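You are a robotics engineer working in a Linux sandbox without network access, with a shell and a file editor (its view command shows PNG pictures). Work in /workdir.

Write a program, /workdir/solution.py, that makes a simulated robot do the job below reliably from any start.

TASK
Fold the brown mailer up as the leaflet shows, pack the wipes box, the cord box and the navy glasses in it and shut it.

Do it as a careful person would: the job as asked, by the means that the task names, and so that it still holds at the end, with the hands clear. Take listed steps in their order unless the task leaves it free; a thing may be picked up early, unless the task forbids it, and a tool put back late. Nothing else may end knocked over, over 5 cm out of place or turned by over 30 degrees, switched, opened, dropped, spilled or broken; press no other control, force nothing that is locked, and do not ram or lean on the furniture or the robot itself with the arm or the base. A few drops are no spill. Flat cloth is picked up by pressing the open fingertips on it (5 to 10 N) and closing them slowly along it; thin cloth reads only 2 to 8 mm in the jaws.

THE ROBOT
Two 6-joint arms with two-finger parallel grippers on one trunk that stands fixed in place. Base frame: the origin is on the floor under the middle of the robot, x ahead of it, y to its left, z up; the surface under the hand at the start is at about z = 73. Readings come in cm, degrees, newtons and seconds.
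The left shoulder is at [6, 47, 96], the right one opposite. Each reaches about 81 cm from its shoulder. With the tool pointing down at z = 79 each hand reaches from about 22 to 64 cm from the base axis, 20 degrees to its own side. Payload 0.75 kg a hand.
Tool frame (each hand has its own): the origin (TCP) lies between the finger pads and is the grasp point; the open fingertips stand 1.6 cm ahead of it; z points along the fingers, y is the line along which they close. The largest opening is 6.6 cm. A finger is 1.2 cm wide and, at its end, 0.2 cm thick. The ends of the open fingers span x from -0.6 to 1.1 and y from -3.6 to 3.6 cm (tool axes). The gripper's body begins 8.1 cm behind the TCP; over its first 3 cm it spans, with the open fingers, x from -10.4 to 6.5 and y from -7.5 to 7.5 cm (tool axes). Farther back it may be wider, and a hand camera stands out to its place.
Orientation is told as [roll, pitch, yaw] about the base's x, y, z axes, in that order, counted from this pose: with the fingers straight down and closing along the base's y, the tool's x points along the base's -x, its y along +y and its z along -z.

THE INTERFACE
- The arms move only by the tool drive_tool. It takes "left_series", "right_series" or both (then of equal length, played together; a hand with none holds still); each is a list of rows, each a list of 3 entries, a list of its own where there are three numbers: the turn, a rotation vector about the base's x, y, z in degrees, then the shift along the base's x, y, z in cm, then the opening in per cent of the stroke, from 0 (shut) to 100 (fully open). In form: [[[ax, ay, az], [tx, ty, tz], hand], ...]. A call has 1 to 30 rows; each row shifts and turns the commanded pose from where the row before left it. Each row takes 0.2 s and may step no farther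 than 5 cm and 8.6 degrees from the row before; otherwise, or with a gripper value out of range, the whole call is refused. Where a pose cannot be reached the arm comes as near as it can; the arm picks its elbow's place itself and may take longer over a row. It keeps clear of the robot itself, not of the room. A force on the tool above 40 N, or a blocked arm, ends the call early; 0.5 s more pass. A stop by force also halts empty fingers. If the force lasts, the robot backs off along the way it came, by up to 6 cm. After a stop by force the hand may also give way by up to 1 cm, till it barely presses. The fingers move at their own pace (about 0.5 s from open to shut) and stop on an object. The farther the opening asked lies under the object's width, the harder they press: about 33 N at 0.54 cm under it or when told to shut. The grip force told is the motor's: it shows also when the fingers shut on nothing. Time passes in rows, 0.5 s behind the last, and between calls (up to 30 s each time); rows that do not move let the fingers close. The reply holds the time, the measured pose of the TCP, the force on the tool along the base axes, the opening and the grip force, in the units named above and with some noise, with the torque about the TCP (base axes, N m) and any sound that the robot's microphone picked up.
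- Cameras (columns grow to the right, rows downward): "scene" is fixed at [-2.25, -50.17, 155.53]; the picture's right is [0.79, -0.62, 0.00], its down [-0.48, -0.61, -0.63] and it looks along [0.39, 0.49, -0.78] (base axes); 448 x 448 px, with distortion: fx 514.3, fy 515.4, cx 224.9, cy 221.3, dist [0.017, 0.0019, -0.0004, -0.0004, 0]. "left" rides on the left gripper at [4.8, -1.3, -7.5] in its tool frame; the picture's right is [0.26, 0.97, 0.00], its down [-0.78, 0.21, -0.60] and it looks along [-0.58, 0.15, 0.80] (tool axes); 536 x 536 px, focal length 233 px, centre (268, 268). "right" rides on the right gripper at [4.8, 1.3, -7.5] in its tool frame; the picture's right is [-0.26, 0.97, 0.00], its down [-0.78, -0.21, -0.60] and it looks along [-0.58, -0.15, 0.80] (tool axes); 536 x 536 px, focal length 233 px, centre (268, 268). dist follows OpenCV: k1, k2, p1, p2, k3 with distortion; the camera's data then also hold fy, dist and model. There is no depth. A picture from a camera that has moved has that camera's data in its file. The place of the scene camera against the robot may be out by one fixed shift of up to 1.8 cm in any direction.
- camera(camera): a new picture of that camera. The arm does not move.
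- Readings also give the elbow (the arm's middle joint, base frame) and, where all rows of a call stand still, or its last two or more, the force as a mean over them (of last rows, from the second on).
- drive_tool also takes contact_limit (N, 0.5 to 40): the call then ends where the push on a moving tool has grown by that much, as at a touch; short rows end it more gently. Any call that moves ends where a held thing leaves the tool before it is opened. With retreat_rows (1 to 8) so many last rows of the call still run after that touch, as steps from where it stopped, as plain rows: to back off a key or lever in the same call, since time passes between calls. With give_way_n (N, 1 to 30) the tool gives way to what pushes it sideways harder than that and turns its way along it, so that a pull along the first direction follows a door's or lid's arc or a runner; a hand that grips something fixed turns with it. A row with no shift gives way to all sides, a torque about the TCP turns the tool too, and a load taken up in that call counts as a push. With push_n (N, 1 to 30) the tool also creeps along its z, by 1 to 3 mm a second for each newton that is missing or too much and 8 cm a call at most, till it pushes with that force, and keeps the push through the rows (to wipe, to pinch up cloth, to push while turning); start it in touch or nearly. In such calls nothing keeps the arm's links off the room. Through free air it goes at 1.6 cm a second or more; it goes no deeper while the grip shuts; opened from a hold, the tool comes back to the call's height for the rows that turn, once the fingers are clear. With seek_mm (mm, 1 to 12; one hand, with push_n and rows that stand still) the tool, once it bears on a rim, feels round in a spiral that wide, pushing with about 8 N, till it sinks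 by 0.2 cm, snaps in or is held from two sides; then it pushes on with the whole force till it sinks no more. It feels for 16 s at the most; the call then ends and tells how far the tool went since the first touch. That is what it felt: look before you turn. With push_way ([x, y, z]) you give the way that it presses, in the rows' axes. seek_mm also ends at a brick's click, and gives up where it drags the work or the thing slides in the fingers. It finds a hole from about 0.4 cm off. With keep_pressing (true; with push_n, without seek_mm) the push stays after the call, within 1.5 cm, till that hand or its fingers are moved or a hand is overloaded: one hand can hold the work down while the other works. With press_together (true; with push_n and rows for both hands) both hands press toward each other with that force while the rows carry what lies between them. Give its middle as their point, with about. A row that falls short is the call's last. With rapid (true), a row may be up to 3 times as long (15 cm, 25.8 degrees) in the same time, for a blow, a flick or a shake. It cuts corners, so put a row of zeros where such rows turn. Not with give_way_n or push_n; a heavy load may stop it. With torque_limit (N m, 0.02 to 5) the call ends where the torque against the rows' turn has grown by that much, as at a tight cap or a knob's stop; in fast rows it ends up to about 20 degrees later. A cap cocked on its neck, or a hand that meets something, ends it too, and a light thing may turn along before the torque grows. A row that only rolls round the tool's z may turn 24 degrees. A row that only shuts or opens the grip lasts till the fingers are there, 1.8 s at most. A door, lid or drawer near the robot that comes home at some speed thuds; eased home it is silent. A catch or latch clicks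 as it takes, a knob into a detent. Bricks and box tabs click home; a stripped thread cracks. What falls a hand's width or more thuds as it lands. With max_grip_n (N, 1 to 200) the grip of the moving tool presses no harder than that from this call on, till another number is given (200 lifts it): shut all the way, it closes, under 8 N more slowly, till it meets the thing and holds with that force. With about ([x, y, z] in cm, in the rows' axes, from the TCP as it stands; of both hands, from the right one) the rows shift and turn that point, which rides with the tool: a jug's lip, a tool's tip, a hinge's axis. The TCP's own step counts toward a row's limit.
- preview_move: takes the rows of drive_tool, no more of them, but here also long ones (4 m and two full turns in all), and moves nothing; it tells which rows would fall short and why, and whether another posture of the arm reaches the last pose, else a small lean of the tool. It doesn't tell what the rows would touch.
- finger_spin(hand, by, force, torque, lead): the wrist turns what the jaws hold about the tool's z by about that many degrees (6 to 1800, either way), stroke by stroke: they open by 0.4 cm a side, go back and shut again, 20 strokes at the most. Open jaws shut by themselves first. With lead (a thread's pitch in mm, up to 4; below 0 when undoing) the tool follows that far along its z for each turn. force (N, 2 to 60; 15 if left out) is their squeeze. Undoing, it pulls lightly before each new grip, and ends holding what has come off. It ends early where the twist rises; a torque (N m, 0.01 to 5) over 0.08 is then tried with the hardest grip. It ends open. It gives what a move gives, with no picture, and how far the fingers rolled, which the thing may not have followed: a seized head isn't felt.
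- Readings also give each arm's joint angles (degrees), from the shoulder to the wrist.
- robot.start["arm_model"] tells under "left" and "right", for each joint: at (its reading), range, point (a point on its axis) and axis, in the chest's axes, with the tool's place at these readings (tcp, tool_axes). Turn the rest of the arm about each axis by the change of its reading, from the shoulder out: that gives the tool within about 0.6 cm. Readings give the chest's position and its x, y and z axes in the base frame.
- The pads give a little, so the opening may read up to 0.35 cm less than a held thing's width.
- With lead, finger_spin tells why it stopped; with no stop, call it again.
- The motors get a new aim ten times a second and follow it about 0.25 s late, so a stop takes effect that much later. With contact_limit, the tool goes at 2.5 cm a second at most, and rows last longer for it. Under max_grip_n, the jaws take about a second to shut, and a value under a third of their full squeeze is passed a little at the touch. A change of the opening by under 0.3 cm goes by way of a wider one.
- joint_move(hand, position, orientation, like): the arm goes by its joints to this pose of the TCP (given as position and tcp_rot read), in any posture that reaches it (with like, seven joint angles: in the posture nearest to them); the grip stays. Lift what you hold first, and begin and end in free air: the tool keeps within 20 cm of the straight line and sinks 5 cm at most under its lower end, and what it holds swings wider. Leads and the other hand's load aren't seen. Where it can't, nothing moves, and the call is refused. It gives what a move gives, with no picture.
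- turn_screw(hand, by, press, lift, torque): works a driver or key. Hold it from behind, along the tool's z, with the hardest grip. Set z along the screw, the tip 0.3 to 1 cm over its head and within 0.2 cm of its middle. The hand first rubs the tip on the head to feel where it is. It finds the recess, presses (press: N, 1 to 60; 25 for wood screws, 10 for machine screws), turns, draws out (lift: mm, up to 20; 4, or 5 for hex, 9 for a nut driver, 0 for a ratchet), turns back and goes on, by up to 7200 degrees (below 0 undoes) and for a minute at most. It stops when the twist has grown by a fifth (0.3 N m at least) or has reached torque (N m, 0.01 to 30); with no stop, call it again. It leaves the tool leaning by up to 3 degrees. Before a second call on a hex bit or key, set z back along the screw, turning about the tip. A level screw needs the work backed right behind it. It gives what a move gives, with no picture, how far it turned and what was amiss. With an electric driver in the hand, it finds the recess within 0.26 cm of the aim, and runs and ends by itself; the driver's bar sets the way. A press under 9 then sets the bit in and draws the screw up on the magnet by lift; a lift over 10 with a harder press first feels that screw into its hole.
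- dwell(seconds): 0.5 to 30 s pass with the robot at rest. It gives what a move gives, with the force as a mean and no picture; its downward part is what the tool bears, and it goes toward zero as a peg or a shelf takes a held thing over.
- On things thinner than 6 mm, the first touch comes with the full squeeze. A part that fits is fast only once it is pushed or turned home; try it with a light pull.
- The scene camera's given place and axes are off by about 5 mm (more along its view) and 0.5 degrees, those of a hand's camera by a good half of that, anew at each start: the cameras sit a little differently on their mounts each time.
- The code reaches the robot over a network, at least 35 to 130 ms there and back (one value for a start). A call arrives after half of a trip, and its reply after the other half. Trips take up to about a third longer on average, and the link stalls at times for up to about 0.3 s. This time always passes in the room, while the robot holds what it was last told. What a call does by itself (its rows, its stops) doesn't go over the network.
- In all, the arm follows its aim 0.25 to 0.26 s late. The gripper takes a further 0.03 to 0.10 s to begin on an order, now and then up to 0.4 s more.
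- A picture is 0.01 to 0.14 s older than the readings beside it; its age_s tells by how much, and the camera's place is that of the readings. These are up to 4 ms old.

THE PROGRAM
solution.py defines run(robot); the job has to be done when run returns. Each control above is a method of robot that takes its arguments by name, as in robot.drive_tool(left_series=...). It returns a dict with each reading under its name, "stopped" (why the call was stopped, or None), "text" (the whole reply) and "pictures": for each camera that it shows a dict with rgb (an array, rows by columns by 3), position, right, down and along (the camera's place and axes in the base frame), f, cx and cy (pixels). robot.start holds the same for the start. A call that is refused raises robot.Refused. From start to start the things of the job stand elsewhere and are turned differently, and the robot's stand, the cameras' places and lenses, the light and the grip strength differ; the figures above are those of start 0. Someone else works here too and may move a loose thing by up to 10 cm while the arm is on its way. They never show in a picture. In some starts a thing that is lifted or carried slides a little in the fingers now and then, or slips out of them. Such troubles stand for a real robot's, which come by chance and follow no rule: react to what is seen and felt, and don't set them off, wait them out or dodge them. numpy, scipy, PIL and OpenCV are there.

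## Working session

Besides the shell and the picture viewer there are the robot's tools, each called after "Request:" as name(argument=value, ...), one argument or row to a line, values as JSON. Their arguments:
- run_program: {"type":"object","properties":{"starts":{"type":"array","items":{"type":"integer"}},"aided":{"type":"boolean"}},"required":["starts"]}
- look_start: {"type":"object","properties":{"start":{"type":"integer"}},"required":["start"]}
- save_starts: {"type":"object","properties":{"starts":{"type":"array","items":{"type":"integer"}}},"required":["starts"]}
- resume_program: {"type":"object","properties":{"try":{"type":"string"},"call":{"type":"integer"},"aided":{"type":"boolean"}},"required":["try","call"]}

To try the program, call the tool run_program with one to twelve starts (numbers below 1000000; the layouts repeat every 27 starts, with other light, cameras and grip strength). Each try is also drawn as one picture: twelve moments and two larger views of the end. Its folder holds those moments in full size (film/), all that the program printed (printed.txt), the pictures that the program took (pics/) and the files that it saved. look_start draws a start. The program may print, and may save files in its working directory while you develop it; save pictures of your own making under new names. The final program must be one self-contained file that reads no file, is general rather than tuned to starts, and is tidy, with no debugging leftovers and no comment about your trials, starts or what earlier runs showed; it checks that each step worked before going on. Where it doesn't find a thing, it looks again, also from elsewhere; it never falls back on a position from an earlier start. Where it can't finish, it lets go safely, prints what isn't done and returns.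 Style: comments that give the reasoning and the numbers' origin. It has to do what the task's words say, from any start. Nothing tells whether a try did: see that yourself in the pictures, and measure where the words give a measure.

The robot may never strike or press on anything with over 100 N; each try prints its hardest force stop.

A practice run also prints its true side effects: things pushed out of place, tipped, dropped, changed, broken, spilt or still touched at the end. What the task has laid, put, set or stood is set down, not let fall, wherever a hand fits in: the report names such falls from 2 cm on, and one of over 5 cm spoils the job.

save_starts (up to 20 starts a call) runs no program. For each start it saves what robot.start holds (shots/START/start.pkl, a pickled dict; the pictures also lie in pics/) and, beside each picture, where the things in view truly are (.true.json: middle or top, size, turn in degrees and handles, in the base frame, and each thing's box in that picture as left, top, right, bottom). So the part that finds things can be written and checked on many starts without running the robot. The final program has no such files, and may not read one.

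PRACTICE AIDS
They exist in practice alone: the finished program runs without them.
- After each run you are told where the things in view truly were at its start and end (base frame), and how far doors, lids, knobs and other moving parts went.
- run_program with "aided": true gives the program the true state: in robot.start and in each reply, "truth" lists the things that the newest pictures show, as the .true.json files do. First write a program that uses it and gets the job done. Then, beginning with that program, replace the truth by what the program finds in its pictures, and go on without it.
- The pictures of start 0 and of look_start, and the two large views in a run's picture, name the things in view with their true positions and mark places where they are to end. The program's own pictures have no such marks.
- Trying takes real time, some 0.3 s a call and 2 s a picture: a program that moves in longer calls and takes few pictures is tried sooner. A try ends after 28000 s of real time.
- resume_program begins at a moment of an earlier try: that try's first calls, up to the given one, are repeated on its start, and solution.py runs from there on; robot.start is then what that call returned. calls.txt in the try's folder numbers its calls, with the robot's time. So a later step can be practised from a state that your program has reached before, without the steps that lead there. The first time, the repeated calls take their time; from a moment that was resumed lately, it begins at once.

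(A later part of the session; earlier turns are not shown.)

```bash
cd /workdir && ls -la . dev runs out && cat dev/lib1.py
```

```text
.:
total 48
drwxr-xr-x  8 agent agent 4096 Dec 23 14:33 .
drwxr-xr-x 22 root  root  4096 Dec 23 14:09 ..
drwxr-xr-x  2 agent agent 4096 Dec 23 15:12 dev
drwxr-xr-x  2 agent agent 4096 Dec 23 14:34 out
drwxr-xr-x  2 agent agent 4096 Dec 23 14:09 pics
drwxr-xr-x 10 agent agent 4096 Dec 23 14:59 runs
drwxr-xr-x 29 agent agent 4096 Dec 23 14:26 shots
-rw-r--r--  1 agent agent 8345 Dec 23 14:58 solution.py
drwxr-xr-x  3 agent agent 4096 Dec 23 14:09 start0

dev:
total 744
drwxr-xr-x 2 agent agent   4096 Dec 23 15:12 .
drwxr-xr-x 8 agent agent   4096 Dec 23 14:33 ..
-rw-r--r-- 1 agent agent 105316 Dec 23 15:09 cal.pkl
-rw-r--r-- 1 agent agent   1636 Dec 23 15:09 cal1.py
-rw-r--r-- 1 agent agent   1499 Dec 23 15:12 cal2.py
-rw-r--r-- 1 agent agent   1646 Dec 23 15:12 cal3.py
-rw-r--r-- 1 agent agent   1259 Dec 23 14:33 e01.py
-rw-r--r-- 1 agent agent    813 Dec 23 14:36 e02.py
-rw-r--r-- 1 agent agent   1121 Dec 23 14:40 e03.py
-rw-r--r-- 1 agent agent   1032 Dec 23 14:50 e04.py
-rw-r--r-- 1 agent agent   2200 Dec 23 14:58 e05.py
-rw-r--r-- 1 agent agent   3106 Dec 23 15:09 fit0.py
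-rw-r--r-- 1 agent agent   2555 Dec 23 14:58 gen_cal.py
-rw-r--r-- 1 agent agent   1966 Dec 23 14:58 geo.py
-rw-r--r-- 1 agent agent   1309 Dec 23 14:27 lib0.py
-rw-r--r-- 1 agent agent   6401 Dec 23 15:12 lib1.py
-rw-r--r-- 1 agent agent 574821 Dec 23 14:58 mask.pkl
-rw-r--r-- 1 agent agent   1488 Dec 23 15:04 mont.py
-rw-r--r-- 1 agent agent    970 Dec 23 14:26 summ.py
-rw-r--r-- 1 agent agent   1263 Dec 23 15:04 u.py

out:
total 13424
drwxr-xr-x 2 agent agent    4096 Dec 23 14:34 .
drwxr-xr-x 8 agent agent    4096 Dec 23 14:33 ..
-rw-r--r-- 1 agent agent 1401075 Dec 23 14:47 a.png
-rw-r--r-- 1 agent agent 1256732 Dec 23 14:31 leaf.png
-rw-r--r-- 1 agent agent  865291 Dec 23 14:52 m.png
-rw-r--r-- 1 agent agent 2652763 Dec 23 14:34 m1.png
-rw-r--r-- 1 agent agent 2442523 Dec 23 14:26 sc0.png
-rw-r--r-- 1 agent agent 2569859 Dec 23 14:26 sc1.png
-rw-r--r-- 1 agent agent 2534726 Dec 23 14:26 sc2.png

runs:
total 40
drwxr-xr-x 10 agent agent 4096 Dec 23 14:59 .
drwxr-xr-x  8 agent agent 4096 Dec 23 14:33 ..
drwxr-xr-x  4 agent agent 4096 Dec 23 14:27 003_start0
drwxr-xr-x  4 agent agent 4096 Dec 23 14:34 004_start5
drwxr-xr-x  4 agent agent 4096 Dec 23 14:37 005_start5
drwxr-xr-x  4 agent agent 4096 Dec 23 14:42 006_start5
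drwxr-xr-x  4 agent agent 4096 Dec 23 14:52 007_start5
drwxr-xr-x  4 agent agent 4096 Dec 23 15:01 008_start22
drwxr-xr-x  4 agent agent 4096 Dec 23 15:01 008_start32
drwxr-xr-x  4 agent agent 4096 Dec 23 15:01 008_start5
import numpy as np, cv2, json, pickle
from scipy.spatial.transform import Rotation as Rot
from PIL import Image
np.set_printoptions(precision=2,suppress=True,linewidth=200)
R0=np.diag([-1.,1,-1])
H=('left','right')
A=lambda *a: np.array(a,float)
def unit(v): v=np.array(v,float); return v/np.linalg.norm(v)
def rpy2R(r): return Rot.from_euler('xyz',r,degrees=True).as_matrix()@R0
def R2rpy(R): return Rot.from_matrix(R@R0.T).as_euler('xyz',degrees=True)
def rot(ax,deg): return Rot.from_rotvec(unit(ax)*deg,degrees=True).as_matrix()
X,Y,Z=np.eye(3)
def tool(z,x):
    z=unit(z); x=np.array(x,float); x=unit(x-z*(x@z)); return np.c_[x,np.cross(z,x),z]
class Bot:
    def __init__(s,robot):
        s.r=robot; s.last=robot.start; s.log=[]; s.n=0
        s.p={};s.R={};s.g={}
        for h in H:
            s.sync(h); s.g[h]=min(100,s.last[h+'_opening']/6.6*100)
            if s.last[h+'_finger_force']>5: s.g[h]=0
        s.keep('start',s.last)
    def keep(s,kind,r):
        d={k:v for k,v in r.items()}; d['kind']=kind; d['cmd']={h:(s.p[h].copy(),s.R[h].copy(),s.g[h]) for h in H}; d['n']=s.n
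        s.log.append(d)
    def save(s): pickle.dump(s.log,open('log.pkl','wb'))
    def pos(s,h): return np.array(s.last[h+'_position'],float)
    def ori(s,h): return rpy2R(s.last[h+'_tcp_rot'])
    def sync(s,h): s.p[h]=s.pos(h); s.R[h]=s.ori(h)
    def cam(s,*cs):
        for c in cs:
            r=s.r.camera(camera=c); s.n+=1; s.keep('cam',r); s.truth=r.get('truth')
        return r
    def path(s,left=None,right=None,step=4,ang=8,hold=0,**kw):
        T={h:t for h,t in(('left',left),('right',right)) if t is not None}
        rows={h:[] for h in T}
        for i in range(max(len(t) for t in T.values())):
            n=1;D={}
            for h,t in T.items():
                p,R,g=t[min(i,len(t)-1)]
                p=s.p[h] if p is None else np.array(p,float); R=s.R[h] if R is None else R; g=s.g[h] if g is None else g
                rv=Rot.from_matrix(R@s.R[h].T).as_rotvec(degrees=True); d=p-s.p[h]
                n=max(n,int(np.ceil(np.linalg.norm(d)/step)),int(np.ceil(np.linalg.norm(rv)/ang)))
                D[h]=(rv,d,g); s.p[h]=p;s.R[h]=R;s.g[h]=g
            for h,(rv,d,g) in D.items(): rows[h]+=[[(rv/n).tolist(),(d/n).tolist(),float(g)]]*n
        for h in T: rows[h]+=[[[0,0,0],[0,0,0],float(s.g[h])]]*hold
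        N=len(rows[h])
        for k in range(0,N,30):
            s.last=s.r.drive_tool(**{h+'_series':rows[h][k:k+30] for h in T},**kw); s.n+=1
            s.keep('move',s.last)
            ex=[l for l in s.last['text'].split('\n') if not l.startswith(('left_','right_','chest','time_s')) and 'joints allow' not in l and 'stops so far' not in l]
            if ex: print('  #',s.n,ex)
            if s.last['stopped']:
                for h in T: s.sync(h)
                break
            for h in T:
                if h+' hand out of reach' in s.last['text']: s.sync(h)
        return s.last
    def go(s,left=None,right=None,**kw):
        return s.path(left=None if left is None else [left],right=None if right is None else [right],**kw)
    def rep(s,tag,*hs):
        o=f'{s.n} {tag}:'
        for h in hs:
            o+=f" {h[0]} p{s.pos(h)} e{s.pos(h)-s.p[h]} F{np.array(s.last.get(h+'_mean force',s.last[h+'_wrist_force']))} g{s.last[h+'_opening']}"
        t=s.log[-1].get('truth')
        if t:
            for q in t:
                if q['name']=='brown mailer': o+=f" | M{q['centre']} {q['yaw']} t{q['tilt']}"
            for q in sorted(t,key=lambda q:q['name']):
                if 'now' in q and 'mailer' in q['name'] and abs(q['now'])>0.5: o+=f" {''.join(w[0] for w in q['name'].split()[2:])}={q['now']}"
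        print(o)
def frame(truth):
    for q in truth:
        if q['name']=='brown mailer':
            return A(q['centre'][0],q['centre'][1],73.0),rot(Z,q['yaw']+90)
def run(robot):
    b=Bot(robot)
    try: main(b)
    finally: b.save()
class Fr:
    """poses in the mailer's frame, given by a point of the fingertip"""
    def __init__(s,c,M): s.c=c;s.M=M
    def __call__(s,p,R,g=None,off=(0,0,1.6)):
        Rw=s.M@R; return (s.c+s.M@A(*p)-Rw@A(*off),Rw,g)
def sph(az,el):
    """tool z that points toward azimuth az (mailer frame) and el below the level"""
    a,e=np.radians([az,el]); return A(np.cos(a)*np.cos(e),np.sin(a)*np.cos(e),-np.sin(e))
SIDE={'left':1,'right':-1}
UP=np.hypot(5.955,30); UP0=np.degrees(np.arctan2(5.955,30)); FORE=30.; HAND=19.97
def Rx(a): c,s=np.cos(np.radians(a)),np.sin(np.radians(a)); return np.array([[1,0,0],[0,c,-s],[0,s,c]])
def Ry(a): c,s=np.cos(np.radians(a)),np.sin(np.radians(a)); return np.array([[c,0,s],[0,1,0],[-s,0,c]])
def Rz(a): c,s=np.cos(np.radians(a)),np.sin(np.radians(a)); return np.array([[c,-s,0],[s,c,0],[0,0,1]])
FL=np.array([[0,0,1.],[0,1,0],[-1,0,0]])
def fk(h,q,full=False):
    sh=A(6,47*SIDE[h],96); R1=Rz(q[0]); R2=R1@Ry(q[1]); el=sh+R2@A(5.955,0,30); R3=R2@Ry(q[2]-90); w=el+R3[:,0]*FORE
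    R4=R3@Rx(q[3]); R5=R4@Ry(q[4]); R6=R5@Rx(q[5]); p=w+R6[:,0]*HAND
    if full: return p,R6@FL,np.array([sh,sh,el,w,w,w]),np.array([Z,R1[:,1],R1[:,1],R3[:,0],R4[:,1],R5[:,0]])
    return p,R6@FL
def ik(h,p,R):
    d=p-R[:,2]*HAND-A(6,47*SIDE[h],96); r=np.hypot(*d[:2]); L=np.linalg.norm(d)
    if L>UP+FORE-.02: return np.full(6,np.nan)
    q0=np.degrees(np.arctan2(d[1],d[0]))
    a=np.degrees(np.arccos((UP**2+L*L-FORE**2)/(2*UP*L))); e=np.degrees(np.arccos((UP**2+FORE**2-L*L)/(2*UP*FORE)))
    q1=np.degrees(np.arctan2(r,d[2]))-a-UP0; q2=180-e+UP0
    W=(Rz(q0)@Ry(q1+q2-90)).T@R@FL.T
    return A(q0,q1,q2,*np.degrees([np.arctan2(W[1,0],-W[2,0]),np.arccos(np.clip(W[0,0],-1,1)),np.arctan2(W[0,1],W[0,2])]))
def joints(r,h):
    q=np.delete(np.array(r[h+'_joint angles'],float),2)
    return q*A(-1,1,1,-1,1,-1) if h=='left' else q
def fine(b,n=2,**T):
    """servo on the readings; afterwards the tracked command is taken to be the target (offset kept)"""
    b.go(**T)
    for i in range(n):
        for h in T: b.sync(h)
        if max(np.linalg.norm(b.p[h]-T[h][0]) for h in T)<0.1: break
        b.go(**T)
    for h in T: b.sync(h)
def jac(h,q):
    p,R,o,a=fk(h,q,True); return np.r_[np.cross(a,(p-o)/100).T,a.T]
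def gravity(h,q):
    p,R,o,a=fk(h,q,True)
    com=[(.79,o[1]+Rz(q[0])@Ry(q[1])@A(2.1,0,22.6),1),(.74,o[2]+a[3]*18.8,2),(.71,o[3]+R@A(-2.2,0,9.8),5)]
    return np.array([sum(m*.0981*(np.cross(c-o[j],-Z)@a[j]) for m,c,k in com if j<=k) for j in range(6)])
```

```bash
cd /workdir && cat dev/u.py dev/mont.py dev/fit0.py dev/cal1.py dev/cal3.py dev/geo.py
```

```text
import sys,glob,pickle,os
sys.path.insert(0,'/workdir/dev')
from lib1 import *
def rundir(run): return sorted(glob.glob('/workdir/runs/%03d_start%s'%(int(str(run).split('_')[0]),(str(run)+'_*').split('_')[1])))[0]
def load(run): return pickle.load(open(rundir(run)+'/log.pkl','rb'))
def proj(pic,P):
    Rc=np.array([pic['right'],pic['down'],pic['along']]); q=(np.asarray(P,float)-pic['position'])@Rc.T
    z=np.maximum(q[...,2],1e-3); x=q[...,0]/z;y=q[...,1]/z
    if 'dist' in pic:
        k1,k2,p1,p2,k3=pic['dist']; r=x*x+y*y; f=1+k1*r+k2*r*r+k3*r**3
        x,y=x*f+2*p1*x*y+p2*(r+2*x*x),y*f+p1*(r+2*y*y)+2*p2*x*y
    return np.stack([x*pic['f']+pic['cx'],y*pic.get('fy',pic['f'])+pic['cy']],-1)
def rectify(pic,c,M,z=0.3,s=14,ur=(-15,31),vr=(-27,27)):
    u=np.arange(ur[1],ur[0],-1/s);v=np.arange(vr[1],vr[0],-1/s)
    U,V=np.meshgrid(u,v,indexing='ij'); P=np.stack([U,V,U*0+z],-1)@M.T+c
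    uv=proj(pic,P).astype(np.float32)-0.5
    return cv2.remap(pic['rgb'],uv[...,0],uv[...,1],cv2.INTER_CUBIC)
def grid(ims,cols):
    ims=list(ims)
    while len(ims)%cols: ims.append(ims[0]*0)
    return np.vstack([np.hstack(ims[i:i+cols]) for i in range(0,len(ims),cols)])
def save(im,n='a'): Image.fromarray(np.ascontiguousarray(im)).save(f'/workdir/out/{n}.png')
#!/usr/bin/env python3
# mont.py RUN [a:b | list] [cols] [size]  -> out/m.png ; hand pictures are turned upright
import sys,glob,os
import numpy as np, cv2
run=sys.argv[1]
d=sorted(glob.glob('runs/%03d_start%s'%(int(run.split('_')[0]),(run+'_*').split('_')[1])))[0] if run!='l' else sorted(glob.glob('runs/*'),key=lambda p:int(p.split('/')[1].split('_')[0]))[-1]
fs=sorted(glob.glob(d+'/pics/*.png'),key=lambda p:(int(os.path.basename(p).split('_')[0]),p))
sel=sys.argv[2] if len(sys.argv)>2 else ':'
if '@' in sel:
    sel,c=sel.split('@'); fs=[f for f in fs if os.path.basename(f).split('_')[1][0] in c]
num=lambda f:int(os.path.basename(f).split('_')[0])
if sel=='film': fs=sorted(glob.glob(d+'/film/*.png'))
elif ':' in sel: fs=eval(f'fs[{sel}]')
elif '-' in sel:
    a,b=map(int,sel.split('-')); fs=[f for f in fs if a<=num(f)<=b]
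else: fs=[f for f in fs if num(f) in list(map(int,sel.split(',')))]
cols=int(sys.argv[3]) if len(sys.argv)>3 else 3
S=int(sys.argv[4]) if len(sys.argv)>4 else 448
ims=[]
for f in fs:
    im=cv2.imread(f)
    if 'scene' not in f and 'film' not in f: im=im[::-1,::-1]
    im=cv2.resize(im,(S,S),interpolation=cv2.INTER_AREA if S<im.shape[0] else cv2.INTER_CUBIC)
    im=(255*(im/255.)**0.75).astype(np.uint8)
    cv2.putText(im,os.path.basename(f)[:-4],(3,14),0,0.5,(0,255,255),1)
    ims.append(im)
while len(ims)%cols: ims.append(ims[0]*0)
cv2.imwrite('out/m.png',np.vstack([np.hstack(ims[i:i+cols]) for i in range(0,len(ims),cols)]))
print(d,len(fs))
from u import *
from scipy.optimize import least_squares
from scipy.ndimage import map_coordinates
half=[(-11.4,1.2),(-11.4,9.5),(-11.35,11.3),(-9.7,14.1),(-6,14.1),None,(-5.28,14.5),(-5.28,16.0),None,(-4.85,17),(-4.7,22.95),(-1.2,22.95),None,(1.2,22.95),(4.7,22.95),(4.85,17),None,(5.28,16.0),(5.28,14.5),None,(6,14.1),(9.7,14.1),(11.35,11.3),None,(12.35,10.9),(13.9,12.7),(15.9,13.95),(18.8,13.95),(20.9,8.8),None,(21.6,8.1),(25,8.1),None,(27.05,6),(27.05,0)]
def pts():
    P=[];N=[]
    for sg in(1,-1):
        for a,b in zip(half,half[1:]):
            if a is None or b is None: continue
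            a=A(*a);b=A(*b);n=max(1,int(np.linalg.norm(b-a)/0.4)); t=unit(b-a)
            for i in range(n):
                p=a+(b-a)*(i+.5)/n; P.append([p[0],p[1]*sg,0.3]); N.append([-t[1],t[0]*sg,0])
    return np.array(P),np.array(N)
P0,N0=pts()
def brown(rgb):
    f=cv2.GaussianBlur(rgb.astype(np.float32),(0,0),0.7)
    return f[...,0]-f[...,2], f.max(-1)
def moved(pic,x,about):
    R=Rot.from_rotvec(x[:3],degrees=True).as_matrix(); q=dict(pic)
    for k in('right','down','along'): q[k]=R@pic[k]
    q['position']=about+R@(pic['position']-about)+x[3:6]
    if len(x)>6: q['f']=pic['f']*(1+x[6]/100)
    return q
def fit(pic,c,M,about,nx=6):
    B,V=brown(pic['rgb']); P=P0@M.T+c; N=N0@M.T; x=np.zeros(nx)
    dark=cv2.dilate(cv2.morphologyEx((V<70).astype(np.uint8),cv2.MORPH_OPEN,np.ones((9,9))),np.ones((7,7)))
    for rad in(20,14,8,5,3,3):
        q=moved(pic,x,about); a=proj(q,P); T=np.cross(N,Z); t=proj(q,P+.1*T)-a; t/=np.linalg.norm(t,axis=1)[:,None]; n=np.c_[-t[:,1],t[:,0]]
        n*=np.sign(((proj(q,P+.1*N)-a)*n).sum(1))[:,None]
        s=np.arange(-rad-1,rad+1.01,.25); xy=a[:,None]+n[:,None]*s[None,:,None]-.5
        pr=np.mean([map_coordinates(B,[xy[...,1]+k*t[:,1:],xy[...,0]+k*t[:,:1]],order=1) for k in(-1,0,1)],0); g=pr[:,:-8]-pr[:,8:]; i=g.argmax(1); off=s[4:-4][i]
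        e=a+n*off[:,None]
        ok=(g.max(1)>8)&(a>4).all(1)&(a<B.shape[0]-4).all(1)&(map_coordinates(dark,[e[:,1],e[:,0]],order=0)==0)
        f=lambda x:np.r_[((proj(moved(pic,x,about),P[ok])-e[ok])*n[ok]).sum(1),x*0.05]
        r=least_squares(f,x,loss='cauchy',f_scale=rad/5); x=r.x
    return x,ok.sum(),np.median(abs(r.fun))
if __name__=='__main__':
    L=load(4); c,M=frame(L[0]['truth']); c=A(33.8,1.34,73); ims=[]
    for r in L:
        if r['kind']!='cam': last=r;continue
        for k,p in r['pictures'].items():
            if r['n']>17: continue
            ab=A(*last[k+'_position']) if k!='scene' else p['position']
            x,n,m=fit(p,c,M,ab); x7,_,m7=fit(p,c,M,ab,7)
            Rt=rpy2R(last[k+'_tcp_rot']) if k!='scene' else np.eye(3)
            print(r['n'],k,x,n,round(m,2),'tool',x[:3]@Rt,x[3:]@Rt,'| f',x7[6].round(2),round(m7,2))
            if r['n'] in(6,7,13,14):
                s=20;im=rectify(moved(p,x,ab),c,M,s=s,ur=(-13,29),vr=(-1,24) if k=='left' else (-24,1)).copy()
                if k=='right': im=im[:,::-1].copy()
                for q in P0: cv2.circle(im,(int((24-q[1])*s),int((29-q[0])*s)),1,(255,0,0),-1)
                ims.append(im)
    save(grid(ims,4))
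from fit0 import *
def exact(truth):
    mod={'':(0,0),' back wall':(8.3,0),' front wall':(-8.29,0),' lid':(16.46,0),' tuck flap':(24.22,0)}
    for n,s in(('left',1),('right',-1)):
        for k,(u,v) in {'back ear':(8.16,11.75),'front ear':(-8.16,11.75),'inner wall':(0,19.88),'lid wing':(16.44,10.98),'outer wall':(0,13),'wall top':(0,16.49)}.items(): mod[f' {n} {k}']=(u,v*s)
    D={t['name'][12:]:t['centre'][:2] for t in truth if t['name'].startswith('brown mailer') and t['name'][12:] in mod}
    a=np.array([complex(*mod[k]) for k in D]); b=np.array([complex(*v) for v in D.values()])
    r=np.vdot(a-a.mean(),b-b.mean()); r/=abs(r); t=b.mean()-r*a.mean()
    return A(t.real,t.imag,73),Rz(np.degrees(np.angle(r)))
if __name__=='__main__':
  out=[]
  for run in('8_5','8_32','8_22'):
    L=load(run); c,M=exact(sum([r['truth'] for r in L],[]))
    for r in L:
        if r['kind']!='cam': last=r;continue
        for k,p in r['pictures'].items():
            if k=='scene': continue
            ab=A(*last[k+'_position']); Rt=rpy2R(last[k+'_tcp_rot'])
            x,n,m=fit(p,c,M,ab)
            out.append(dict(run=run,h=k,n=r['n'],x=x,cnt=n,m=m,p=ab,R=Rt,cmd=last['cmd'][k],pic={a:b for a,b in p.items() if a!='rgb'}))
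            if run=='8_5' or (run=='8_32' and r['n']<25):
                pt=ab+x[3:]; Rr=Rot.from_rotvec(x[:3],degrees=True).as_matrix()@Rt
                if k=='left': print(run,r['n'],k[0],n,round(m,2),'q',ik(k,ab,Rt).round(),'t-m',ik(k,pt,Rr)-ik(k,ab,Rt),'tool',x[:3]@Rt,'dp',x[3:],'t-c',Rot.from_matrix(last['cmd'][k][1].T@Rr).as_rotvec(degrees=True).round(1))
  pickle.dump(out,open('cal.pkl','wb'))
from u import *
from fit0 import moved,P0
from scipy.optimize import least_squares
ex=lambda v:Rot.from_rotvec(v,degrees=True).as_matrix()
rv=lambda R:Rot.from_matrix(R).as_rotvec(degrees=True)
D0=pickle.load(open('cal.pkl','rb')); runs=['8_5','8_32','8_22']
for h in H:
    D=[d for d in D0 if d['h']==h and d['m']<.35 and d['cnt']>100]
    for d in D: d['q']=ik(h,d['p'],d['R']); d['G']=gravity(h,d['q'])
    print(h,len(D),'cam in tool',np.mean([(d['pic']['position']-d['p'])@d['R'] for d in D],0),np.std([(d['pic']['position']-d['p'])@d['R'] for d in D],0),[np.mean([d['pic'][k]@d['R'] for d in D],0).round(4).tolist() for k in('right','down','along')])
    for name,pri in(('off+grav',(.01,.01,100,100)),('+base',(.01,.01,100,.05)),('+backlash',(.01,.01,.05,100)),('all',(.01,.01,.05,.05))):
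        def f(x):
            o=[]
            for d in D:
                k=21+12*runs.index(d['run']); y=x[k:k+12]
                p,R=fk(h,d['q']+x[:6]+x[6:12]*d['G']+x[12:18]*np.tanh(d['G']/.05)+y[:6]); p=p+x[18:21]
                c=p+R@((d['pic']['position']-d['p'])@d['R']+y[9:12]); R=R@ex(y[6:9]); p=c-R@((d['pic']['position']-d['p'])@d['R'])
                e=rv(R@d['R'].T)-d['x'][:3]; tgt=d['pic']['position']+15*d['pic']['along']
                o.append(np.r_[e*.3,p-d['p']-d['x'][3:]+np.cross(np.radians(e),tgt-d['p'])])
            return np.concatenate(o+[x[:21]*np.repeat(pri,[6,6,6,3]),x[21:]*.2])
        r=least_squares(f,np.zeros(57),loss='soft_l1',f_scale=.1)
        print(name,'res',np.median(abs(r.fun[:-57].reshape(-1,6)),0)*1.48/A(.3,.3,.3,1,1,1),r.x[:6],r.x[6:12],r.x[12:18],r.x[18:21])
    print(r.x[21:].reshape(3,-1))
from lib1 import *
import itertools
from scipy.spatial import ConvexHull, cKDTree
def box(x,y,z): return np.array(list(itertools.product(x,y,z)),float)
def hand_parts(h,g):
    o=g/100*3.3; P={}
    for s in(1,-1):
        P['f%+d'%s]=np.vstack([box((-.55,.55),(s*o,s*(o+.2)),(1.6,)),box((-1.7,1.6),(s*(o+.3),s*(o+2.1)),(-2.4,)),box((-2.6,2.7),(s*(o+.6),s*(o+2.85)),(-5,)),box((-2.8,2.7),(s*(o+.7),s*(o+2.85)),(-7.7,))])
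    P['rail']=box((-3,3),(-7.5,7.5),(-7.9,-12))
    P['block']=box((-10.8,-5.5),(-2.1,2.1),(-9,-14.5)); P['stalk']=box((-6,-3),(-1.5,1.5),(-11,-14))
    y=-1.3*SIDE[h]; P['cam']=box((3,6.6),(y-.9,y+.9),(-7.1,-9.5))
    P['wrist']=box((-3.2,3),(-3,3),(-12,-22))
    return P
_c={}
def hull(V):
    Hh=ConvexHull(V); pts=[]
    for s in Hh.simplices:
        a,b,c=V[s]; n=int(max(np.linalg.norm(a-b),np.linalg.norm(a-c),np.linalg.norm(b-c))/.7)+1
        for i in range(n+1):
            for j in range(n+1-i): pts.append(a+(b-a)*i/n+(c-a)*j/n)
    pts=np.array(pts); _,i=np.unique(np.round(pts/.4),axis=0,return_index=True)
    return np.vstack([V,pts[i]]),Hh
def hand_cloud(h,p,R,g):
    k=(h,round(g/5)*5)
    if k not in _c:
        P=hand_parts(*k); c=[hull(v)[0] for v in P.values()]
        _c[k]=np.vstack(c),np.concatenate([[n]*len(x) for n,x in zip(P,c)])
    pts,lab=_c[k]; pts=pts@R.T+p
    q=ik(h,p,R)
    if np.isfinite(q).all():
        _,_,o,a=fk(h,q,True); e,w=o[2],o[3]; d=a[3]; n1=a[1]; n2=np.cross(d,n1)
        fa=np.array([e+(w-e)*t+3.2*(n1*np.cos(k)+n2*np.sin(k)) for t in np.linspace(0,1.05,22) for k in np.arange(0,6.28,.52)])
        pts=np.vstack([pts,fa]); lab=np.r_[lab,['fore']*len(fa)]
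    return pts,lab
def slab_gap(pts):
    d=np.c_[pts[:,0]-17.6,np.maximum(pts[:,2]-83.3,77.3-pts[:,2])]
    return (np.linalg.norm(np.maximum(d,0),axis=1)+np.minimum(d.max(1),0)).min()
def gap(L,Rr):
    a,la=hand_cloud('left',*L); b,lb=hand_cloud('right',*Rr); d,i=cKDTree(a).query(b); j=d.argmin(); return d[j],la[i[j]],lb[j]
```

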